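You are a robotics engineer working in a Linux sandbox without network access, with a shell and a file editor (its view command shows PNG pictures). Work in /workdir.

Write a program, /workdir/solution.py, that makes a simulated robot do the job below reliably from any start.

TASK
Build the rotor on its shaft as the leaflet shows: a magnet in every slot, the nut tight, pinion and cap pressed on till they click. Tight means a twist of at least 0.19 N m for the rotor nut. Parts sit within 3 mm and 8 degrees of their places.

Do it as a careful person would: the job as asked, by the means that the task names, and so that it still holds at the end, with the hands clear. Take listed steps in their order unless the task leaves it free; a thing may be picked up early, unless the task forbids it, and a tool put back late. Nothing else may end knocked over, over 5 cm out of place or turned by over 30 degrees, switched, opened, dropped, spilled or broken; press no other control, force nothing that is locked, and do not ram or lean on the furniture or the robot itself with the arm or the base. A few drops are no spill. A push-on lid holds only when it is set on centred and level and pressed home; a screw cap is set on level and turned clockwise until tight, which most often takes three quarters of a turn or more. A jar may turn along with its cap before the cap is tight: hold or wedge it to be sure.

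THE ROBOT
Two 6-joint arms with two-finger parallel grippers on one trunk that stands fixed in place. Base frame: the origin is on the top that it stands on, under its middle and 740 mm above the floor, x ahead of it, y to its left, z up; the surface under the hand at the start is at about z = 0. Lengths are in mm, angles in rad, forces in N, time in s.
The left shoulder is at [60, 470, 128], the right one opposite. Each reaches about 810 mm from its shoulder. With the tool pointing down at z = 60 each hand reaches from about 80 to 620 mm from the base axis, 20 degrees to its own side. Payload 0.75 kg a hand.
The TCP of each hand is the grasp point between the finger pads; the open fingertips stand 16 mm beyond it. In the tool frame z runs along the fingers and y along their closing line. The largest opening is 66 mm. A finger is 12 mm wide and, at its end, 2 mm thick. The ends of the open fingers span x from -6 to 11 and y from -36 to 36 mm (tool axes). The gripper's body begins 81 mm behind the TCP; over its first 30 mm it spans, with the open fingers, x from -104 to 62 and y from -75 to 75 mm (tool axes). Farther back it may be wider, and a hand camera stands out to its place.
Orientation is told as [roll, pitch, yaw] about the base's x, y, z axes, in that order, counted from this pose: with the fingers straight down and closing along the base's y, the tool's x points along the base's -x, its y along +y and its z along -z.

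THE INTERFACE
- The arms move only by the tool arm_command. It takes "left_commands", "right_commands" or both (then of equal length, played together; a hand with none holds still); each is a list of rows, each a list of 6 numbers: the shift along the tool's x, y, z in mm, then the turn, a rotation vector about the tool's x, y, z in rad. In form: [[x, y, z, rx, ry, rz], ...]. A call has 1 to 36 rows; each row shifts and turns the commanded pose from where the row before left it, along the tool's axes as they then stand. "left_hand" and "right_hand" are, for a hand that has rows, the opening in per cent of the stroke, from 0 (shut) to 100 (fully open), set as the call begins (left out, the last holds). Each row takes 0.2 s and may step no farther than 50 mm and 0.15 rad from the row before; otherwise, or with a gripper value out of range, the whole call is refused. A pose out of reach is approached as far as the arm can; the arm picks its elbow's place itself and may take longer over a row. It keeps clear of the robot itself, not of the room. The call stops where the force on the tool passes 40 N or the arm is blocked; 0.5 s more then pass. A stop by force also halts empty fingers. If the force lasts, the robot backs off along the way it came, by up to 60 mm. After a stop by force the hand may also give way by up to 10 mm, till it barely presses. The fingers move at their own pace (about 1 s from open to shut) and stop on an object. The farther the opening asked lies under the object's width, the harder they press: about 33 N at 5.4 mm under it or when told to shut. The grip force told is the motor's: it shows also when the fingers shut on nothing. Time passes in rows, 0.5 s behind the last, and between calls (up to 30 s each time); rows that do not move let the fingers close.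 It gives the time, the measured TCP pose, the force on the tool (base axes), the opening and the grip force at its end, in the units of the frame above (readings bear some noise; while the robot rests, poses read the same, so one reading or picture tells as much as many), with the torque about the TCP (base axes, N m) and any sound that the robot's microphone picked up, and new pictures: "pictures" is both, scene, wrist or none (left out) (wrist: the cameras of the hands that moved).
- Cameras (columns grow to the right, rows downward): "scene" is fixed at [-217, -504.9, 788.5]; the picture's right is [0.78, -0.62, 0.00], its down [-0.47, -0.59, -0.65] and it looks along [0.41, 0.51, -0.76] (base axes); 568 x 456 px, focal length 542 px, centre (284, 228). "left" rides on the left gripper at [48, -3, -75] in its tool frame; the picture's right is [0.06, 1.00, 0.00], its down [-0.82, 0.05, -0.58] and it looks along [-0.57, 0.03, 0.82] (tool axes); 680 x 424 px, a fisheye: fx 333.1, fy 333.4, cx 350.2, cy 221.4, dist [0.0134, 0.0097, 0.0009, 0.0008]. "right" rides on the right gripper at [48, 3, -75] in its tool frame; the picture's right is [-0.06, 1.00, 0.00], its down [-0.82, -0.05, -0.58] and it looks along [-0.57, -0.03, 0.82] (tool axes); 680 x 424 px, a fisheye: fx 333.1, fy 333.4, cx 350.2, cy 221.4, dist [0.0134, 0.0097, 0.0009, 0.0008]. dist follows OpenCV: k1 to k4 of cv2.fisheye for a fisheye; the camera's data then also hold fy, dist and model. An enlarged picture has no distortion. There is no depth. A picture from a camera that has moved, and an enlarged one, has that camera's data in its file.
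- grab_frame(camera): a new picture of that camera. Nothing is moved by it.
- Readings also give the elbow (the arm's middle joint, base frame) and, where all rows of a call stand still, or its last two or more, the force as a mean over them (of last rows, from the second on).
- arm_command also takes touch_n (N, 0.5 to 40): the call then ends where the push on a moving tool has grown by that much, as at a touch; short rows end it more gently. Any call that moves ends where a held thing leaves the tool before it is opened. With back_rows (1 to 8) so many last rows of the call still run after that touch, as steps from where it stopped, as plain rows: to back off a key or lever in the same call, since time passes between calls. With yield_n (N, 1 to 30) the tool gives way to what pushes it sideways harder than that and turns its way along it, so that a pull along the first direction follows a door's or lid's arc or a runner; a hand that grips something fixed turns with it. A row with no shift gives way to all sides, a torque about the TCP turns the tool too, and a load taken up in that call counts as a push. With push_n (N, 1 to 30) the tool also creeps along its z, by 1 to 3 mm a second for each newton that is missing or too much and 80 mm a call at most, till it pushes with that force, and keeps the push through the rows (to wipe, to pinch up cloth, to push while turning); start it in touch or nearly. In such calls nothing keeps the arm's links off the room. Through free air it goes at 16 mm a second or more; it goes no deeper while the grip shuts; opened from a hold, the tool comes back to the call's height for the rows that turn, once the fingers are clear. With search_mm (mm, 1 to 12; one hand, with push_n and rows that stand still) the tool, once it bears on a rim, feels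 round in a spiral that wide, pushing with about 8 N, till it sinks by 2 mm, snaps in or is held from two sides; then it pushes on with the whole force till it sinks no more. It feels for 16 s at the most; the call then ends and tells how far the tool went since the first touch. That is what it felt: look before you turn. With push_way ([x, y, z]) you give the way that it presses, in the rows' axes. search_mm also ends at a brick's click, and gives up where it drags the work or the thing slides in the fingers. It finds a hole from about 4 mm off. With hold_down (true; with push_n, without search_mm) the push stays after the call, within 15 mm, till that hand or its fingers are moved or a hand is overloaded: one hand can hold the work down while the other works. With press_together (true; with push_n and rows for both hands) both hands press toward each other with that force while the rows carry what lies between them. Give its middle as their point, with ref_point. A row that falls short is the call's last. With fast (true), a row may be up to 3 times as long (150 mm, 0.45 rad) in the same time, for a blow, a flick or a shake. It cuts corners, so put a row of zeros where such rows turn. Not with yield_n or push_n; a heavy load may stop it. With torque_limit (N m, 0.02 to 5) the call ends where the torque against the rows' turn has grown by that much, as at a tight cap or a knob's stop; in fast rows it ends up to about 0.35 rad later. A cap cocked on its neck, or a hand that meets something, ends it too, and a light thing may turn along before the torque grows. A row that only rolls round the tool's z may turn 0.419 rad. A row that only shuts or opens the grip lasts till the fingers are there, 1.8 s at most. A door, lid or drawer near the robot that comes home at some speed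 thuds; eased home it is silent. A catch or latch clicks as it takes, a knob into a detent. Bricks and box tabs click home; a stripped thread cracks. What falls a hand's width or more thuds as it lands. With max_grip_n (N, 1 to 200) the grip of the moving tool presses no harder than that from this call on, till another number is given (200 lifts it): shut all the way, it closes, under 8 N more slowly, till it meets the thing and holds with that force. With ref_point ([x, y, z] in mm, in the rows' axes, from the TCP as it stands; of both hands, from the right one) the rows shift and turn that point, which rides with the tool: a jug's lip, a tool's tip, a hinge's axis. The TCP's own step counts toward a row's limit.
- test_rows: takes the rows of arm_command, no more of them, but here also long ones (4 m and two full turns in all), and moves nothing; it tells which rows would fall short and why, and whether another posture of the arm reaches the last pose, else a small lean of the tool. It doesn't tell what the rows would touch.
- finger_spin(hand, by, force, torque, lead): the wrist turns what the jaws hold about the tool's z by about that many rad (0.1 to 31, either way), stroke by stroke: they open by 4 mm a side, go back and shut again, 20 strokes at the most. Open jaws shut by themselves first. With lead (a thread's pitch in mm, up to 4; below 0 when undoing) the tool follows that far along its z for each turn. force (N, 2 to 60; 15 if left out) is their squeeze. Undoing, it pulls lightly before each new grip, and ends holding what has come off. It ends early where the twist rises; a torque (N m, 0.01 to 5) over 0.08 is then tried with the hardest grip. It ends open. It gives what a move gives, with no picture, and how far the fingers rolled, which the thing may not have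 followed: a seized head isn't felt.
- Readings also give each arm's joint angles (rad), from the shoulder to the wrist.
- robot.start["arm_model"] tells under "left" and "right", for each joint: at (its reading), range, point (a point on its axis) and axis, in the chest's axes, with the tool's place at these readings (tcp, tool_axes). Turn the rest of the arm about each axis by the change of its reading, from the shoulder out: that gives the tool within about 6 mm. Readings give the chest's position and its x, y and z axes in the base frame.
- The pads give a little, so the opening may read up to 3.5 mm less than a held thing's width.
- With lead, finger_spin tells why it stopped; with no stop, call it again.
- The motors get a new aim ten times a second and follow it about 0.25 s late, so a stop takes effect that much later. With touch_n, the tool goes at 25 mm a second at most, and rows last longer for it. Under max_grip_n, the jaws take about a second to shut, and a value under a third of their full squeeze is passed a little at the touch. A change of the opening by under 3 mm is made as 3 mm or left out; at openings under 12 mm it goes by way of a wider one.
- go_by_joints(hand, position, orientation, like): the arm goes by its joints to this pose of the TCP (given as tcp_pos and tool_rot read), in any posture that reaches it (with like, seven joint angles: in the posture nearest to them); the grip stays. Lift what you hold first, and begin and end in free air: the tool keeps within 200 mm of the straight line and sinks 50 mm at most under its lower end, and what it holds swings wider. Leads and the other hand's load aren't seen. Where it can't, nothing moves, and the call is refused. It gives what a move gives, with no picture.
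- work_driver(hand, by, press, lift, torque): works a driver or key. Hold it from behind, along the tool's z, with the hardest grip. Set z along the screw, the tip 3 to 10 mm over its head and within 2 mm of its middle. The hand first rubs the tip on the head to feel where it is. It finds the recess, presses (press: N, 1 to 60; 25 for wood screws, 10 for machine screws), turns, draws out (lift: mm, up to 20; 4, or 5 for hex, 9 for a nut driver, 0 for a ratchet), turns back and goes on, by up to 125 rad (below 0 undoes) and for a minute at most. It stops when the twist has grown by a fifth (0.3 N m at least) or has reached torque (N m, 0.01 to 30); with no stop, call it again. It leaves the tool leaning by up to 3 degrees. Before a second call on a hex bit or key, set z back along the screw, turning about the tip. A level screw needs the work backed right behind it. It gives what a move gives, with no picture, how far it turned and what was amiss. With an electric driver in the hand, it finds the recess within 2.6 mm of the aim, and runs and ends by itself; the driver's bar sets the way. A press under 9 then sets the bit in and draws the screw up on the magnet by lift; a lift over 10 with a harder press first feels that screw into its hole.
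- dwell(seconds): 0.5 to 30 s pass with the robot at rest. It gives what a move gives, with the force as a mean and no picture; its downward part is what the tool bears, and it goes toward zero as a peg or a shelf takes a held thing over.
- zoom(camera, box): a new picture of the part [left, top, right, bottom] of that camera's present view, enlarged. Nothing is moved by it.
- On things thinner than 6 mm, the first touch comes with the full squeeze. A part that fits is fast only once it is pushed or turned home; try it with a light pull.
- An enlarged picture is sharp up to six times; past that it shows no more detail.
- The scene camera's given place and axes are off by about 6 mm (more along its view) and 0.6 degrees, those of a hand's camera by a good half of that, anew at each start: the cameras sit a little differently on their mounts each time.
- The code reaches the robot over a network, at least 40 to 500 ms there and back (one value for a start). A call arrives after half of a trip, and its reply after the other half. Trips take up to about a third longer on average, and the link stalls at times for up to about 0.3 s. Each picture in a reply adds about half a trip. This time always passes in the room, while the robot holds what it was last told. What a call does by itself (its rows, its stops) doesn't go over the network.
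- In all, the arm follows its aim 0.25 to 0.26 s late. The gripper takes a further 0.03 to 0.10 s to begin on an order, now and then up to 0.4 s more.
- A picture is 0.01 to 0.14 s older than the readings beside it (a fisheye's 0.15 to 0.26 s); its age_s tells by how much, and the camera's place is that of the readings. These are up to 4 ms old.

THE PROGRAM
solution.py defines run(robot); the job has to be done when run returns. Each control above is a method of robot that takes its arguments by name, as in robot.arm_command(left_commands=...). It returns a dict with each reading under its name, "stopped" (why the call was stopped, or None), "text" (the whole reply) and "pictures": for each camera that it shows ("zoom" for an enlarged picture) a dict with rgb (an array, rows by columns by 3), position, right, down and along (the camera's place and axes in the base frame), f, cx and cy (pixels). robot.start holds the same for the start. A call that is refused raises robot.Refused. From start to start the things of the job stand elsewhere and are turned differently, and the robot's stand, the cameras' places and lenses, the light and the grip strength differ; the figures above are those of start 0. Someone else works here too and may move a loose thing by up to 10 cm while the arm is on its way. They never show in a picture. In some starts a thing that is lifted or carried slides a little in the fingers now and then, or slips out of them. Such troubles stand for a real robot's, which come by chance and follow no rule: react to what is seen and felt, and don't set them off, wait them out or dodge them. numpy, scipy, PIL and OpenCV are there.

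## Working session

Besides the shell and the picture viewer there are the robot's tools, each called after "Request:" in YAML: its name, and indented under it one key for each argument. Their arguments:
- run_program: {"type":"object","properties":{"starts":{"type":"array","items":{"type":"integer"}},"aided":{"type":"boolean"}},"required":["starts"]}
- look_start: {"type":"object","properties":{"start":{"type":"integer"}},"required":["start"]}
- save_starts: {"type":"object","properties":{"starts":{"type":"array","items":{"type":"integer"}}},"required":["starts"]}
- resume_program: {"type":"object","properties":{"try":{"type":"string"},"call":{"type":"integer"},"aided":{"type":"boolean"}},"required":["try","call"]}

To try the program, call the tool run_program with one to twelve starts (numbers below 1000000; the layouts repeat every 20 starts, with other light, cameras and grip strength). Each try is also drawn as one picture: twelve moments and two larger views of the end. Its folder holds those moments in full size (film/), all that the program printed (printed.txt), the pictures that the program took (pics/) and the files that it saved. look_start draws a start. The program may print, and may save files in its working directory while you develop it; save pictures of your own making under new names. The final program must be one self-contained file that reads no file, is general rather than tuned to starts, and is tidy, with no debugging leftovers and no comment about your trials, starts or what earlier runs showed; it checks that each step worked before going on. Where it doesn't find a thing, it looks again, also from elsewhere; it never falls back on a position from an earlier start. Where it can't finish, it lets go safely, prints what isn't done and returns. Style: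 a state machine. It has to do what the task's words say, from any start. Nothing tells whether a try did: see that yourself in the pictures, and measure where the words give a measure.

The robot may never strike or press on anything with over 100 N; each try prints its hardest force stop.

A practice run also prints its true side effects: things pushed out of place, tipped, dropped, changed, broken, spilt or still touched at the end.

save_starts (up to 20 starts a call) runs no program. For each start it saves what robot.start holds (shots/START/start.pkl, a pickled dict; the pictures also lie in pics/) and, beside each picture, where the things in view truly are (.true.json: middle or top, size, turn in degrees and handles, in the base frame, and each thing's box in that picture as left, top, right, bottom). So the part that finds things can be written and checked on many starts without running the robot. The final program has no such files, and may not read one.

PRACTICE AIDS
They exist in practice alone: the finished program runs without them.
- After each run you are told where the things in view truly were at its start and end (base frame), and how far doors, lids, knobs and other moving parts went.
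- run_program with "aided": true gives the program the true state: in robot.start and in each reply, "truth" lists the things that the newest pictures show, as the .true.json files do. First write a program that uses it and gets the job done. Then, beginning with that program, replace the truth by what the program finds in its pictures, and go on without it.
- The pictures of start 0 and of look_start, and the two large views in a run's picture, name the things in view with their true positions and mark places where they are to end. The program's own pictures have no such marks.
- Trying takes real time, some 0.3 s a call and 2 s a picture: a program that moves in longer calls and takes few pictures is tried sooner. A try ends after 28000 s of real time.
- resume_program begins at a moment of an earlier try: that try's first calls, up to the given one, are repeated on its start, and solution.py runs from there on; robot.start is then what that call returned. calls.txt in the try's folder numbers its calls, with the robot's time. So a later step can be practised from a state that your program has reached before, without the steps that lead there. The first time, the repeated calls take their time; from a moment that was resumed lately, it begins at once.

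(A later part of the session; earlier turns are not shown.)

```bash
cd /workdir && ls && wc -l src/*.py && df -h . | tail -1
```

```text
__pycache__
build.py
cfg.json
cl.sh
defaults.txt
dev.py
devrun.py
ed.py
kin0.py
lag.py
lib0.py
mont.py
off0.py
pics
plotq.py
prog.py
rec.py
runs
sf.sh
shots
show.py
sl.py
sm.py
solution.py
src
st.py
start0
t1.py
vis.py
x1.py
   83 src/a_geom.py
  204 src/b_arm.py
  127 src/c_shapes.py
  168 src/d_vision.py
   68 src/e_eye.py
   84 src/f_bench.py
  120 src/g_hand.py
  324 src/h_work.py
  351 src/i_job.py
 1529 total
/dev/vda        252G  8.7G   73G  11% /
```

```bash
cd /workdir && cat src/a_*.py src/b_*.py src/g_*.py
```

```text
import re
from collections import Counter, namedtuple
from contextlib import suppress
from itertools import product

import cv2
import numpy as np
from scipy.spatial.transform import Rotation


class Trouble(Exception):
    """A step did not work out."""


# ---------------------------------------------------------------- frames

def rot(vector):
    return cv2.Rodrigues(np.asarray(vector, float))[0]


def rotvec(matrix):
    return Rotation.from_matrix(matrix).as_rotvec()


def frame(position=(0, 0, 0), rotation=None):
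    pose = np.eye(4)
    pose[:3, 3] = position
    if rotation is not None:
        pose[:3, :3] = rotation
    return pose


def upright(x, y, z, yaw=0.0):
    return frame((x, y, z), rot([0, 0, yaw]))


def pitched(pose, angle):
    return pose @ frame(rotation=rot([0, angle, 0]))


def raised(pose, height):
    return frame((0, 0, height)) @ pose


def slid(pose, x, y, yaw):
    """A pose shifted along the base's axes and turned about its own z."""
    return frame((x, y, 0)) @ pose @ upright(0, 0, 0, yaw)


def inv(pose):
    return frame(-pose[:3, :3].T @ pose[:3, 3], pose[:3, :3].T)


def apply(pose, points):
    return np.asarray(points, float) @ pose[:3, :3].T + pose[:3, 3]


def nudge(twist):
    """The pose that shifts by twist[:3] and turns by twist[3:]."""
    return frame(twist[:3], rot(twist[3:]))


def between(a, b):
    """Pose b in the axes of pose a, as shift and rotation vector."""
    step = inv(a) @ b
    return np.r_[step[:3, 3], rotvec(step[:3, :3])]


def wrap(angle, period=2 * np.pi):
    return (angle + period / 2) % period - period / 2


def yaw_of(pose):
    """The heading of the y axis, counted from the base's y."""
    return np.arctan2(-pose[0, 1], pose[1, 1])


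def tilt_of(pose):
    return np.arccos(np.clip(pose[2, 2], -1, 1))


def norm(vector):
    return float(np.linalg.norm(vector))


# ---------------------------------------------------------------- arms

JOINTS = [0, 1, 3, 4, 5, 6]
WAIST, SHOULDER, ELBOW, FOREARM, WRIST, ROLL = range(6)
DOWN = np.diag([-1.0, 1.0, -1.0])
# A hand's pose is that of its fingertips' middle, with z up the fingers and the camera toward -x.
TIPS = frame((0, 0, 16), DOWN)
SOFTNESS = np.array([23, 3.8, 4.4, 97, 27, 0]) * 1e-6  # rad for each N mm


class Chain:
    """An arm's kinematics by its joint readings."""

    def __init__(self, start, side):
        model = start["arm_model"][side]
        chest = frame(start["chest position"], np.transpose(start["chest axes"]))
        self.rest = np.array(model["at"])[JOINTS]
        self.limits = np.array(model["range"])[JOINTS]
        self.points = apply(chest, model["point"])[JOINTS]
        axes = np.array(model["axis"])[JOINTS] @ chest[:3, :3].T
        self.axes = axes / np.linalg.norm(axes, axis=1, keepdims=True)
        self.hand = chest @ frame(model["tcp"], rot(rotvec(np.transpose(model["tool_axes"])))) @ TIPS

    def motion(self, joints):
        """The hand's pose and its Jacobian in base axes."""
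        turn, shift, axes, points = np.eye(3), np.zeros(3), [], []
        for axis, point, angle in zip(self.axes, self.points, joints - self.rest):
            axes.append(turn @ axis)
            points.append(turn @ point + shift)
            turn = turn @ rot(axis * angle)
            shift = points[-1] - turn @ point
        pose = frame(shift, turn) @ self.hand
        return pose, np.hstack([np.cross(axes, pose[:3, 3] - points), axes]).T

    def pose(self, joints):
        return self.motion(joints)[0]

    def solve(self, goal, joints):
        """The joint angles for a pose, found from a posture near it."""
        joints = np.array(joints, float)
        for _ in range(40):
            pose, jacobian = self.motion(joints)
            error = np.r_[goal[:3, 3] - pose[:3, 3], rotvec(goal[:3, :3] @ pose[:3, :3].T)]
            step = np.linalg.lstsq(jacobian, error, rcond=1e-9)[0]
            size = np.abs(step).max()
            joints += step * 0.4 / max(size, 0.4)
            if size < 1e-4:
                return joints
        raise Trouble("a pose is out of reach")

    def posture(self, goal):
        """The elbow-up joint angles for a hand that points roughly down."""
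        reach = goal[:2, 3] - self.points[0, :2]
        now = self.hand[:2, 3] - self.points[0, :2]
        swing = wrap(np.arctan2(reach[1], reach[0]) - np.arctan2(now[1], now[0]))
        roll = wrap(yaw_of(goal) - yaw_of(self.hand) - swing)
        seed = self.rest + [swing * self.axes[0, 2], 0, 0, 0, 0, roll * self.axes[5, 2]]
        joints = self.solve(goal, seed)
        joints[ROLL] = wrap(joints[ROLL])
        return joints

    def room(self, joints):
        """How far the joints are from their nearest end, and the elbow from being too straight."""
        return min((joints - self.limits[:, 0]).min(), (self.limits[:, 1] - joints).min(), (joints[ELBOW] - 0.2) / 2)

    def line(self, start, goal, step):
        """Joint angles that lead the hand straight from one posture to another, easing in and out."""
        a, b = self.pose(start)[:3, 3], self.pose(goal)[:3, 3]
        count = int(max(norm(b - a) / step, np.abs((goal - start) * [1, 1, 1, 1, 1, 0.7]).max() / 0.1) * 1.3) + 1
        path = []
        for t in np.arange(1, count + 1) / count:
            t -= 0.4 * np.sin(2 * np.pi * t) / (2 * np.pi)
            joints = start + t * (goal - start)
            path.append(self.solve(frame(a + t * (b - a), self.pose(joints)[:3, :3]), joints))
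        return path


class Drive:
    """Moves an arm to joint readings, making up for the sag and the friction of its joints."""

    def __init__(self, robot, side):
        self.robot, self.side = robot, side
        self.chain = Chain(robot.start, side)
        self.offsets, self.more_sag, self.more_play = np.zeros((3, 6))
        self.weight, self.clicks = 0.0, 0
        self.order = None
        self.read(robot.start)

    def read(self, reply):
        side = self.side
        turn = Rotation.from_euler("xyz", reply[side + "_tool_rot"]).as_matrix() @ DOWN
        seed = np.array(reply[side + "_joint angles"])[JOINTS]
        self.joints = self.chain.solve(frame(reply[side + "_tcp_pos"], turn) @ TIPS, seed)
        self.width = reply[side + "_width"]
        self.torque = reply[side + "_ft_torque"][2]
        self.text = reply["text"]
        self.clicks += len(re.findall(r"heard:.*(?:snap|click)", self.text))
        return reply

    def aim(self, joints, way=0, push=0.0):
        """The command that brings the joints to these readings, moving that way (0: hold) and pushing down."""
        pose, jacobian = self.chain.motion(joints + self.offsets)
        lever = norm(pose[:2, 3] - self.chain.points[0, :2])
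        sag = np.array([0, 0.05 * lever - 2, 7, 0, 0, 0]) / 1000 + (push - self.weight) * jacobian[2] * SOFTNESS
        play = np.array([2.6, 0.022 * lever + 7, 7, 2.8, 4.5, 2.8]) / 1000
        return joints - sag - self.more_sag + way * (play + self.more_play)

    def anchor(self):
        """Command the posture that the arm has: that takes any load off it and makes the command known."""
        pose = self.chain.pose(self.aim(self.joints)) @ inv(TIPS)
        position = np.round(pose[:3, 3], 1)
        angles = np.round(Rotation.from_matrix(pose[:3, :3] @ DOWN).as_euler("xyz"), 3)
        self.order = frame(position, Rotation.from_euler("xyz", angles).as_matrix() @ DOWN)
        with suppress(self.robot.Refused):
            self.read(self.robot.go_by_joints(hand=self.side, position=position.tolist(), orientation=angles.tolist(),
                                              like=np.insert(self.joints, 2, 0).tolist()))

    def command(self, rows, opening=None, **options):
        """Run rows. Tells whether they all ran."""
        if opening is not None:
            options[self.side + "_hand"] = float(np.clip(opening / 0.66, 0, 100))
        reply = self.read(self.robot.arm_command(**{self.side + "_commands": rows}, **options))
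        done = not reply["stopped"] and "as far as the arm can" not in reply["text"]
        if not done or "push_n" in options:
            self.order = None
        return done

    def send(self, orders, **options):
        """Command a list of joint angles, one for each row."""
        if self.order is None:
            self.anchor()
        rows = []
        for joints in orders:
            pose = self.chain.pose(joints) @ inv(TIPS)
            step = between(self.order, pose)
            for left in range(int(max(norm(step[:3]) / 48, norm(step[3:]) / 0.145)) + 1, 0, -1):
                row = between(self.order, pose) / left
                rows.append([*np.round(row[:3], 1).tolist(), *np.round(row[3:], 4).tolist()])
                self.order = self.order @ nudge(rows[-1])
        return all(self.command(part.tolist(), **options) for part in np.array_split(rows, -(-len(rows) // 36)))

    def follow(self, path, free=True, **options):
        """Run through joint readings and rest at the last, with no load on the joints' friction."""
        orders, way = [], np.zeros(6)
        for before, joints in zip([self.joints, *path], path):
            was = way
            way = np.where(np.abs(joints - before) > 1e-4, np.sign(joints - before), way)
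            if way[SHOULDER] != was[SHOULDER] or not orders:
                orders.append(self.aim(before, way))
            orders.append(self.aim(joints, way))
        done = self.send(orders + orders[-1:] + [self.aim(path[-1])] * 2, **options)
        if done and free:
            miss = np.clip(self.joints - path[-1], -0.01, 0.01) * [0, 1, 1, 0, 0.5, 0]
            self.more_sag += 0.2 * miss * (way != 0)
            self.more_play = np.clip(self.more_play - 0.12 * way * miss, -0.004, 0.008)
        return done

    def settle(self, goal, tolerance, height=1.5):
        """Correct the joints, group by group, till the hand is within tolerance sideways and height up or down."""
        jacobian = self.chain.motion(goal)[1]
        sideways = jacobian - np.outer(jacobian[:, SHOULDER], jacobian[2] / jacobian[2, SHOULDER])
        sideways *= np.array([1, 1, 0, 20, 20, 20])[:, None]
        urge = np.zeros(6)
        for attempt in range(7):
            before, wanted, ease = self.joints, self.joints.copy(), 1 + attempt / 6
            for group in ([WAIST, FOREARM], [ELBOW, WRIST], [ROLL]):
                if norm(sideways[:, group] @ (goal - before)[group]) > tolerance * ease:
                    wanted[group] = goal[group]
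            rise = jacobian[2] @ (goal - wanted)
            if abs(rise) > height * ease:
                wanted = self.dipped(wanted, -rise)
            error = wanted - before
            urge *= urge * error > 0
            if not error.any() or not self.follow([wanted + urge]):
                return
            urge += (np.abs(self.joints - before) < 0.4 * np.abs(error)) * np.clip(error, -0.0015, 0.0015)

    def wound(self):
        """How far the wrist is rolled clockwise from its middle."""
        return -self.joints[ROLL] * np.sign(self.chain.axes[ROLL, 2])

    def twist(self, angle, pace=0.41, **options):
        """Roll the wrist clockwise, by at most pace in a row. Tells whether it went all the way."""
        if self.order is None:
            self.anchor()
        count = int(np.ceil(abs(angle) / pace))
        rows = [[0, 0, 0, 0, 0, round(angle / count, 4)]] * count if count else []
        for row in rows:
            self.order = self.order @ nudge(row)
        return all(self.command(rows[i:i + 36], **options) for i in range(0, count, 36))

    def press(self, path, force):
        """Go down through joint readings with a push straight down, which rises at the start and falls at the end."""
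        way = np.sign(self.dipped(path[0], 1) - path[0])
        shares = [(path[0], 0), (path[0], 0.35), (path[0], 0.7), *((joints, 1) for joints in path + path[-1:] * 3)]
        orders = [self.aim(joints, way, share * force) for joints, share in shares]
        self.send(orders + [(orders[-1] + self.aim(path[-1])) / 2] + [self.aim(path[-1])] * 2)
        self.anchor()

    def dipped(self, joints, depth):
        """The posture in which the shoulder alone has taken the hand this much lower."""
        return joints - np.eye(6)[SHOULDER] * depth / self.chain.motion(joints)[1][2, SHOULDER]


# ---------------------------------------------------------------- an arm that is told true poses

# The hand's body as boxes in its own axes: x from, x to, half width, height of the underside.
BODY = [(-62, -30, 25, 84), (-48, 40, 75, 86), (40, 60, 45, 100), (60, 115, 35, 104)]
EXACT = [0.03] * 3 + [3e-4] * 3
SCALES = (0.92, 0.96, 1.0, 1.04, 1.08)
FINE_SCALES = (0.96, 0.98, 1.0, 1.02, 1.04)


def clearance(hand, opening, posts):
    """The least distance of a hand from upright posts (x, y, radius, top)."""
    fingers = [(-8.4 - 0.2 * top, 1.7 + 0.3 * top, opening / 2 + 1.6 + 0.45 * top, foot)
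               for foot, top in ((0, 8), (8, 20), (20, 45), (45, 70))]
    low, high, half, under = np.array(fingers + BODY, float).T[..., None]
    x, y = ((posts[:, :2] - hand[:2, 3]) @ rot([0, 0, yaw_of(hand)])[:2, :2]).T
    x = x - under * np.tan(between(upright(0, 0, 0, yaw_of(hand)), hand)[4])
    beside = np.hypot(np.maximum(np.maximum(low - x, x - high), 0), np.maximum(np.abs(y) - half, 0)) - posts[:, 2]
    return np.maximum(beside, hand[2, 3] + under - posts[:, 3]).min()


def drum(pose, radius, foot, top):
    """The corners of an upright cylinder."""
    return apply(pose, np.vstack([arc(radius, z, count=24)[:, :3] for z in (foot, top)]))


class Arm(Eye):
    """Moves the hand to true poses, and looks."""

    def __init__(self, robot, side):
        super().__init__(robot, side)
        self.sign = 1 if side == "left" else -1
        self.shoulder = self.chain.points[0, :2]
        self.wide = Picture(robot.start["pictures"][side])
        self.hub = np.array([200.0, 150.0 * self.sign])
        self.parking = upright(230, 380 * self.sign, 264, -self.sign * np.pi / 2)

    def posture(self, pose):
        joints = self.chain.posture(pose) - self.offsets
        joints[ROLL] = wrap(joints[ROLL])
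        if self.chain.room(joints) < 0:
            raise Trouble("a pose is out of reach")
        return joints

    def facing(self, x, y, z, roll=0.0):
        """The upright pose at a place in which the wrist has about this roll."""
        dx, dy = np.array([x, y]) - self.shoulder
        return upright(x, y, z, np.arctan2(dy, dx) + roll * np.sign(self.chain.axes[ROLL, 2]))

    def comfort(self, poses, opening, posts):
        """How much room the hand and the joints have in the tightest of these poses, up to 25."""
        try:
            rooms = [150 * self.chain.room(self.posture(pose)) for pose in poses]
        except Trouble:
            return -np.inf
        return min(25, *rooms, *(clearance(pose, opening, posts) for pose in poses))

    def route(self, poses, step):
        path = [self.joints]
        for pose in poses:
            path += self.chain.line(path[-1], self.posture(pose), step)
        return path[1:]

    def move(self, path, **options):
        if not self.follow(path, **options):
            raise Trouble("the %s arm was stopped" % self.side)

    def go(self, *poses, step=30, **options):
        self.move(self.route(poses, step), **options)

    def travel(self, goal, height, posts, **options):
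        """Go to a pose at a safe height: straight, or by way of the hub where the hand can turn freely."""
        now = self.hand()
        first, last = (raised(pose, max(height - pose[2, 3], 0)) for pose in (now, goal))
        level = max(height, min(first[2, 3], last[2, 3]))
        turn = [self.facing(*self.hub, level, joints[ROLL]) for joints in (self.joints, self.posture(goal))]
        best = (-np.inf, None)
        for middle in ([], turn):
            with suppress(Trouble):
                path = self.route(([first] if first[2, 3] > now[2, 3] + 2 else []) + middle + [last], 30)
                rooms = [clearance(self.hand(joints), self.width, posts) for joints in path]
                room = min(min(rooms) - min(rooms[0], rooms[-1], 25), -2)
                best = max(best, (room, path), key=lambda pair: pair[0])
        if best[1] is None:
            raise Trouble("there is no way to a pose")
        down = self.chain.line(best[1][-1], self.posture(goal), 20) if last[2, 3] > goal[2, 3] else []
        self.move(best[1] + down, **options)

    def park(self, height, posts):
        self.travel(self.parking, height, posts)

    def set_fingers(self, opening, **options):
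        self.command([[0] * 6], opening, **options)

    def unfingered(self, picture):
        for body in finger_bodies(self.width):
            picture.cover(apply(inv(self.mount), body))
        return picture

    def look(self, points, fingers_too=False):
        """An enlarged picture that holds these points of the bench, as far as they are in view."""
        size = np.array(self.wide.rgb.shape[1::-1])
        pixels = np.clip(self.wide.project(apply(inv(self.camera()), points)), 0, size)
        side = int(np.clip(np.ptp(pixels, axis=0).max(), 114, size[1]))
        corner = np.clip((pixels.min(0) + pixels.max(0) - side) / 2, 0, size - side).astype(int)
        reply = self.robot.zoom(camera=self.side, box=[*corner.tolist(), *(corner + side).tolist()])
        picture = self.develop(reply["pictures"]["zoom"])
        return picture if fingers_too else self.unfingered(picture)

    def glance(self):
        """The camera's whole view."""
        picture = self.unfingered(self.develop(self.robot.grab_frame(camera=self.side)["pictures"][self.side]))
        cv2.circle(picture.clear, tuple(picture.centre.astype(int).tolist()), 480, 0, 220)
        return picture

    def find_fingertips(self):
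        shape = fingers(self.width)
        picture = self.look(apply(self.hand(), shape.edges[:, :3] * [2, 1.25, 1]), fingers_too=True)
        return self.measure(picture, shape, HELD, np.eye(4), [0.05] * 3 + [1e-3] * 3, 9, 0, SCALES) is not None
```

```bash
cd /workdir && cat src/h_*.py
```

```text
# ---------------------------------------------------------------- the parts and their order

# grip: the part's pose in the upright hand; leans: how the hand may be pitched from that; turn: the angle between
# equally good grips; fits: the same for its seat; rest: the height at which it is laid out; stub: how far it reaches
# below its origin; weight: its load in N; push: the opening for pressing on it, and the height of the face pressed.
Part = namedtuple("Part", "shape width opening grip leans turn fits rest stub weight push")
FREE, KEYED = np.pi / 12, 2 * np.pi
PARTS = {
    "ring": Part(RING, 56, 66, upright(-3, 0, -1.5), [0, 0.25], FREE, KEYED, 0, 0, 2.0, (30, 8)),
    "core": Part(CORE, 56, 66, upright(-3, 0, -6), [0, 0.25], FREE, KEYED, 0, 0, 3.4, (26, 20)),
    "magnet": Part(MAGNET, 18, 28, upright(-2.5, 0, -13), [0, 0.25, -0.3], np.pi, np.pi, 6, 0, 0, (12.5, 20)),
    "nut": Part(NUT, 24, 40, upright(0, 0, -2.7), [0], np.pi / 3, FREE, 0, 0, 0, None),
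    "pinion": Part(PINION, 20.6, 36, upright(-3, 0, -3, np.pi / 12), [0], np.pi / 6, FREE, 20, 12, 0, (13.5, 14)),
    "bearing": Part(BEARING, 30, 44, upright(-3, 0, -2.5), [-0.12], FREE, FREE, 0, 0, 0, (20, 9)),
    "cap": Part(CAP, 17, 32, upright(-3, 0, -6), [0], FREE, FREE, 0, 0, 0, (0, 15)),
}
CLICKING = ("pinion", "cap")

# seat: the height at which the part ends; mouth: the height at which it begins to enter.
Step = namedtuple("Step", "kind seat mouth slot", defaults=[None])
PINION_TOP = SHAFT_TOP + JOURNAL_TOP
STEPS = [Step("ring", COLLAR, SHAFT_TOP),
         Step("core", 54, SHAFT_TOP), *(Step("magnet", 54, 74, slot) for slot in range(6)),
         Step("core", 74, SHAFT_TOP), *(Step("magnet", 74, 94, slot) for slot in range(6)),
         Step("ring", 94, SHAFT_TOP), Step("nut", STACK_TOP, SHAFT_TOP), Step("pinion", SHAFT_TOP, SHAFT_TOP),
         Step("bearing", SHAFT_TOP + GEAR_HEIGHT - 0.3, PINION_TOP), Step("cap", PINION_TOP - 9.2, PINION_TOP)]


# ---------------------------------------------------------------- what is known of the work

Spot = namedtuple("Spot", "kind side place score pocket", defaults=[None])
POCKETS = [upright(x, y, PARTS["magnet"].rest) for y in (33, -33) for x in range(-90, 91, 36)]
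POLE = [(0, 0, 25, 999), (0, 0, 45, 60)]
LEAFLET_SLOPE = [(0, 30), (16, 60), (32, 90), (50, 135)]
LOOK_HEIGHT = 62.0
LINES = (170, 240, 130, 205)
LEANS = sorted(product(np.linspace(-0.09, 0.09, 5), repeat=2), key=norm)
STEADY, SLID = [0.5, 0.2, 2.5, 0.003, 0.006, 0.05], [2.5, 0.3, 2.5, 0.02, 0.08, 0.06]


def turns(angle):
    return [upright(0, 0, 0, yaw) for yaw in np.arange(0, 2 * np.pi - 0.01, angle)]


class Work:
    """Keeps track of the parts on the bench, in the hand and on the shaft, and measures them."""

    def __init__(self, robot):
        self.robot = robot
        self.arms = {side: Arm(robot, side) for side in ("right", "left")}
        self.arm = self.spot = self.held = self.core = self.tray = None
        self.spots, self.duds, self.mishaps, self.emptied, self.leaflet = [], [], [], set(), {}
        self.yaws = []

    @property
    def done(self):
        return len(self.yaws)

    @property
    def step(self):
        return STEPS[self.done]

    @property
    def part(self):
        return PARTS[self.step.kind]

    def top(self):
        """The height of the rotor as it stands."""
        return max([SHAFT_TOP] + [step.seat + PARTS[step.kind].shape.height for step in STEPS[:self.done]])

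    def safe_height(self):
        """The height of the fingertips at which they and their load pass over everything."""
        return self.top() + 18 + (0 if self.held is None else self.part.stub - self.held[2, 3])

    def posts(self, but=None):
        """What stands in the way of the arm at work, as upright posts, but for what stands at a place."""
        arm = self.arm
        x, y = arm.fixture[:2, 3]
        posts = [*POLE, (*arm.shoulder, 92, 999), (*arm.shoulder, 110, 25),
                 (x, y, 55, 9), (x, y, 28, STACK_TOP), (x, y, 14, self.top()), *self.leaflet.get(arm.side, [])]
        for spot in self.spots:
            shape = PARTS[spot.kind].shape
            if spot.side == arm.side and spot.score > 0.6 and (but is None or norm(spot.place[:2, 3] - but) > 25):
                posts.append((*spot.place[:2, 3], shape.radius, spot.place[2, 3] + shape.height))
        return np.array(posts, float)

    def rotor(self):
        """The fixture's shape with the parts on it. Only those that sit without play lend it their edges."""
        rotor = FIXTURE
        for step, yaw in zip(STEPS, self.yaws):
            shape = PARTS[step.kind].shape
            if step.slot is None:
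                posts = [(radius, step.seat + foot, step.seat + top)
                         for radius, foot, top in [(shape.radius + 1, 0, shape.level), *shape.posts]]
                firm = step.kind in ("nut", "pinion")
                rotor = rotor.within(posts, [moved(upright(0, 0, step.seat, yaw), shape.edges)] * firm)
        if self.step.seat >= STACK_TOP:
            rotor.face, rotor.level = STACK.face, STACK.level
        return rotor

    def seat(self):
        """Where the part in work is to end, in the arm's frame."""
        step = self.step
        if step.slot is None:
            return self.arm.fixture @ upright(0, 0, step.seat)
        return self.arm.fixture @ self.core @ upright(0, 0, 0, SLOT_ANGLES[step.slot]) @ upright(SLOT_RADIUS, 0, 0)

    def load(self):
        """The corners of a body that holds the part in the fingers, in the hand's axes."""
        shape = self.part.shape
        if self.step.kind == "magnet":
            return apply(self.held, [(x, y, z) for x in (-3.5, 3.5) for y in (-10, 10) for z in (-0.5, 21)])
        return drum(self.held, shape.radius + 1.5, -1 - self.part.stub, shape.height + 1)

    def behind_shaft(self, hand):
        """Whether the shaft is on the camera's side of the fingertips."""
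        return apply(inv(hand), self.arm.fixture[:3, 3] + [0, 0, hand[2, 3]])[0] < 0

    def gripping(self):
        return abs(self.arm.width - self.part.width) < 3.5

    # ------------------------------------------------------------ choosing poses

    def hand_over_seat(self, height, fit, held, aside=0.0):
        """The hand's pose that has the part's lowest point at this height over the mouth of its seat."""
        step = self.step
        hand = raised(self.seat() @ fit, step.mouth + self.part.stub + height - step.seat) @ inv(held)
        return frame(rot([0, 0, yaw_of(hand)]) @ [aside, 0, 0]) @ hand

    def best_fit(self, held):
        """The room that the best turn of the part on its seat leaves the arm, and that turn."""
        arm, part, posts = self.arm, self.part, np.array(POLE, float)
        aside = 0 if self.step.kind == "magnet" else part.shape.radius + 8
        options = []
        for fit in turns(part.fits):
            poses = [self.hand_over_seat(16, fit, held, way) for way in (0, aside)]
            room = arm.comfort(poses, part.width, posts)
            if self.step.kind == "magnet":
                room -= 22 * self.behind_shaft(poses[0])
            elif room > -np.inf:
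                room -= abs(arm.posture(poses[0])[ROLL])
            options.append((room, fit))
        return max(options, key=lambda option: option[0])

    def best_grip(self, place, keyed):
        """The hand's pose for taking the part at a place that leaves the most room and has not failed before."""
        arm, part, posts = self.arm, self.part, self.posts(place[:2, 3])
        options = []
        for turn, lean in product(turns(part.turn), part.leans):
            hand = pitched(place @ turn @ inv(part.grip), lean)
            room = arm.comfort([hand, hovering(hand, place, part)], part.opening, posts) - 30 * abs(lean)
            room -= 15 * sum(norm((pose - hand)[:2, 3]) < 30 and norm(between(pose, hand)[3:]) < 0.2
                             for pose in self.mishaps)
            if room > -np.inf:
                room = min(room, self.best_fit(inv(hand) @ place)[0] + 5) if keyed else room
                options.append((room - 2 * abs(arm.posture(hand)[ROLL] - arm.joints[ROLL]), hand))
        room, hand = max(options, key=lambda option: option[0], default=(-np.inf, None))
        if room == -np.inf:
            raise Trouble("the %s is out of reach" % self.step.kind)
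        return hand

    def use(self, side):
        """Put one arm to work, with the other out of its way."""
        if self.arm not in (None, self.arms[side]):
            self.arm.park(self.safe_height(), self.posts())
        self.arm = self.arms[side]
        self.arm.clicks = 0
        return self.arm

    def travel(self, goal, **options):
        self.arm.travel(goal, self.safe_height(), self.posts(), **options)

    # ------------------------------------------------------------ looking at the rotor

    def look(self, points=()):
        """A picture of these points. The part in the fingers is measured in it, then left out of it."""
        arm, part = self.arm, self.part
        if self.held is None:
            return arm.look(points)
        if not self.gripping():
            raise Trouble("the %s is not in the fingers" % self.step.kind)
        small = self.step.kind == "magnet"
        picture = arm.look([*points, *apply(arm.hand(), self.load() * [1.3, 1.3, 1])], fingers_too=small)
        if small and len(points) and self.behind_shaft(arm.hand()):
            picture.cover(apply(inv(arm.camera()), drum(arm.fixture, 9, STACK_TOP, SHAFT_TOP)))
        held = arm.measure(picture, part.shape, HELD, self.held, STEADY, 3, 0, FINE_SCALES, 0.72)
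        for tilt in (0, 0.2, -0.2, 0.4, -0.4):
            if held is None:
                guess = frame((-3, 0, 4)) @ pitched(np.eye(4), tilt) @ frame((3, 0, -4)) @ self.held
                held = arm.measure(picture, part.shape, HELD, guess, SLID, 7, 0.15, SCALES, 0.7)
        if held is None:
            raise Trouble("the %s does not show in the fingers" % self.step.kind)
        self.held = held
        picture.cover(apply(inv(arm.mount), self.load()))
        return arm.unfingered(picture)

    def look_at_fixture(self, reach=4.0):
        """Measure the fixture. Gives the picture, or None if it does not show."""
        arm, wide = self.arm, reach > 10
        picture = self.look([*drum(arm.fixture, 60, 0, 0), *drum(arm.fixture, 16, STACK_TOP, self.top())])
        found = arm.measure(picture, self.rotor(), FIXED, np.eye(4), EXACT, reach, 0.1 * wide,
                            SCALES if wide else (1.0,), 0.5)
        return None if found is None else picture

    def look_at_core(self):
        """Measure the top core with its empty slots. Gives the picture, or None if it does not show."""
        arm = self.arm
        picture = self.look(drum(arm.fixture @ self.core, 32, 20, 20))
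        shape = Shape(28, 20, 0, [arc(28, 20), SLOTS[len(SLOTS) // 6 * self.step.slot:]], [keyed_bore(20)],
                      [(9, 0, SHAFT_TOP - self.core[2, 3])])
        core = arm.measure(picture, shape, FIXED, self.core, [0.2, 0.2, 0.1, 0.002, 0.002, 0.02], 4)
        if core is None:
            return None
        self.core = upright(*core[:2, 3], self.core[2, 3], yaw_of(core))
        return picture

    def look_at_seat(self):
        return self.look_at_core() if self.step.kind == "magnet" else self.look_at_fixture()

    def look_at_fitted(self, proud):
        """The place on the fixture of the part in work, sought about so far above its seat, or None."""
        arm, step, part = self.arm, self.step, self.part
        if step.kind == "magnet":
            picture = self.look_at_core()
            seat = inv(arm.fixture) @ self.seat()
            flush = picture and arm.measure(picture, SUNK_MAGNET, FIXED, seat, [0.3, 0.3, 0.2, 0.01, 0.01, 0.03],
                                            0.5, least=0.7)
            if flush is not None or picture is None:
                return flush
            return arm.measure(picture, LOOSE_MAGNET, FIXED, raised(seat, proud), [0.5, 0.5, 3, 0.04, 0.04, 0.03],
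                               3.5, 0, SCALES, 0.8)
        guess = raised(self.seat(), proud)
        picture = arm.look(drum(guess, part.shape.radius + 8, 0, part.shape.height))
        keyed = part.fits == KEYED
        shape = part.shape.within([(11.2 if keyed else 8.1, 0, SHAFT_TOP - guess[2, 3])] * (step.mouth == SHAFT_TOP))
        axis = (inv(guess) @ arm.hand())[:3, 1]
        for tilt in (0, 0.25, -0.25)[:3 if proud > 3 else 1]:
            place = inv(arm.fixture) @ guess @ frame(rotation=rot(axis * tilt))
            place = arm.measure(picture, shape, FIXED, place, [0.4, 0.4, 3.5, 0.06, 0.06, 0.1], 5,
                                0.1 if keyed else np.pi, SCALES, 0.7)
            if place is not None:
                break
        return place

    # ------------------------------------------------------------ looking over the bench

    def lock_on(self, picture, spot, lean):
        """Try to fit the fixture near a spot, with a guess at how far the hand leans from its readings."""
        arm = self.arm
        arm.offsets[[FOREARM, WRIST]], arm.fixture = lean, upright(*spot, 0, np.pi)
        found, _ = match(picture, FIXTURE, arm.sight(picture, FIXED, np.eye(4)), 30, 1, SCALES[::2])[0]
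        found = arm.camera(picture) @ found
        arm.fixture = upright(*found[:2, 3], 0, yaw_of(found))
        return arm.measure(picture, FIXTURE, FIXED, np.eye(4), EXACT, 15, 0.1, SCALES, 0.7) is not None

    def calibrate(self, bench):
        """Find the fixture, and learn the arm's offsets by looking at it from three sides."""
        arm = self.arm
        for spot, _ in bench.find("fixture", [(arm.shoulder, 130), ((0, 0), 80)], 0.25):
            toward = (spot - arm.shoulder) / norm(spot - arm.shoulder)
            arm.offsets[[FOREARM, WRIST]], arm.fixture = 0, upright(*spot, 0, np.pi)
            self.travel(arm.facing(*(spot - 50 * toward), 160))
            pictures = [arm.look(drum(arm.fixture, 85, 0, 60))]
            if any(self.lock_on(pictures[0], spot, lean) for lean in LEANS):
                break
        else:
            raise Trouble("the fixture is not to be found")
        for roll in (1.9, -1.9, 0):
            self.travel(arm.facing(*(arm.fixture[:2, 3] - 15 * toward), SHAFT_TOP + 25, roll))
            pictures.append(self.look_at_fixture(15))
        if None in pictures:
            raise Trouble("the fixture does not show from all sides")
        arm.fixture = arm.fixture @ min(turns(np.pi / 2), key=lambda turn: self.key_brightness(pictures, turn))

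    def key_brightness(self, pictures, turn):
        """How bright the pictures are where the black key would be if the fixture had this turn."""
        values = []
        for picture in pictures:
            pose = self.arm.sight(picture, FIXED, turn)
            pixels = picture.project(apply(pose, FIXTURE.shown(KEY, inv(pose)[:3, 3])[:, :3]))[None]
            if pixels.size:
                values += picture.sample(picture.smooth, pixels)[picture.sees(pixels)].max(1).tolist()
        return np.median(values) if values else np.inf

    def scan(self, x):
        """Pictures of the arm's side of the bench, taken along a line."""
        arm, pictures = self.arm, []
        for y, pitch in ((310, 0.25), (200, 0.25), (90, 0.25), (90, 0)):
            self.travel(pitched(upright(x, y * arm.sign, 224, -arm.sign * np.pi / 2), pitch), opening=66)
            pictures.append(arm.glance())
        return pictures

    def chart(self, pictures):
        """Note what the pictures of the arm at work show on the bench."""
        arm = self.arm
        bench = BenchMap(arm, pictures)
        skip = [(arm.shoulder, 120), (arm.shoulder - [120, 0], 130), ((0, 0), 60), (arm.fixture[:2, 3], 55),
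                ((200, -600 * arm.sign), 540)]
        self.spots = [spot for spot in self.spots if spot.side != arm.side]
        for kind in ("ring", "core", "nut", "pinion", "bearing", "cap"):
            for place, score in bench.find("block" if kind == "pinion" else kind, skip):
                self.spots.append(Spot(kind, arm.side, upright(*place, PARTS[kind].rest), score))
        tray = bench.tray()
        if tray is not None and tray[1, 3] * arm.sign > 0:
            if self.tray is not None and tray[:3, 0] @ self.tray[:3, 0] < 0:
                tray = tray @ upright(0, 0, 0, np.pi)
            self.tray = tray
            self.spots += [Spot("magnet", arm.side, tray @ pocket, 1.0, number)
                           for number, pocket in enumerate(POCKETS) if number not in self.emptied]
        foot = {y: x for x, y in np.unique(np.round(bench.largest("pale", 25) / 8) * 8, axis=0)[::-1]}
        self.leaflet[arm.side] = [(x + back, y, 8, top) for y, x in foot.items() for back, top in LEAFLET_SLOPE]

    def promise(self, spot):
        """How likely a spot is to hold the part in work. Each vain look at it counts against it."""
        vain = sum(norm(dud - spot.place[:2, 3]) < 15 for dud in self.duds)
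        own_side = spot.place[1, 3] * self.arms[spot.side].sign > 0
        return (spot.kind == self.step.kind) * spot.score * (1.2 if own_side else 1) * 0.6 ** vain


def hovering(hand, place, part):
    """The pose above a grip from which the hand looks at the part."""
    return raised(hand, LOOK_HEIGHT + max(place[2, 3] - part.rest, 0) - hand[2, 3])
```

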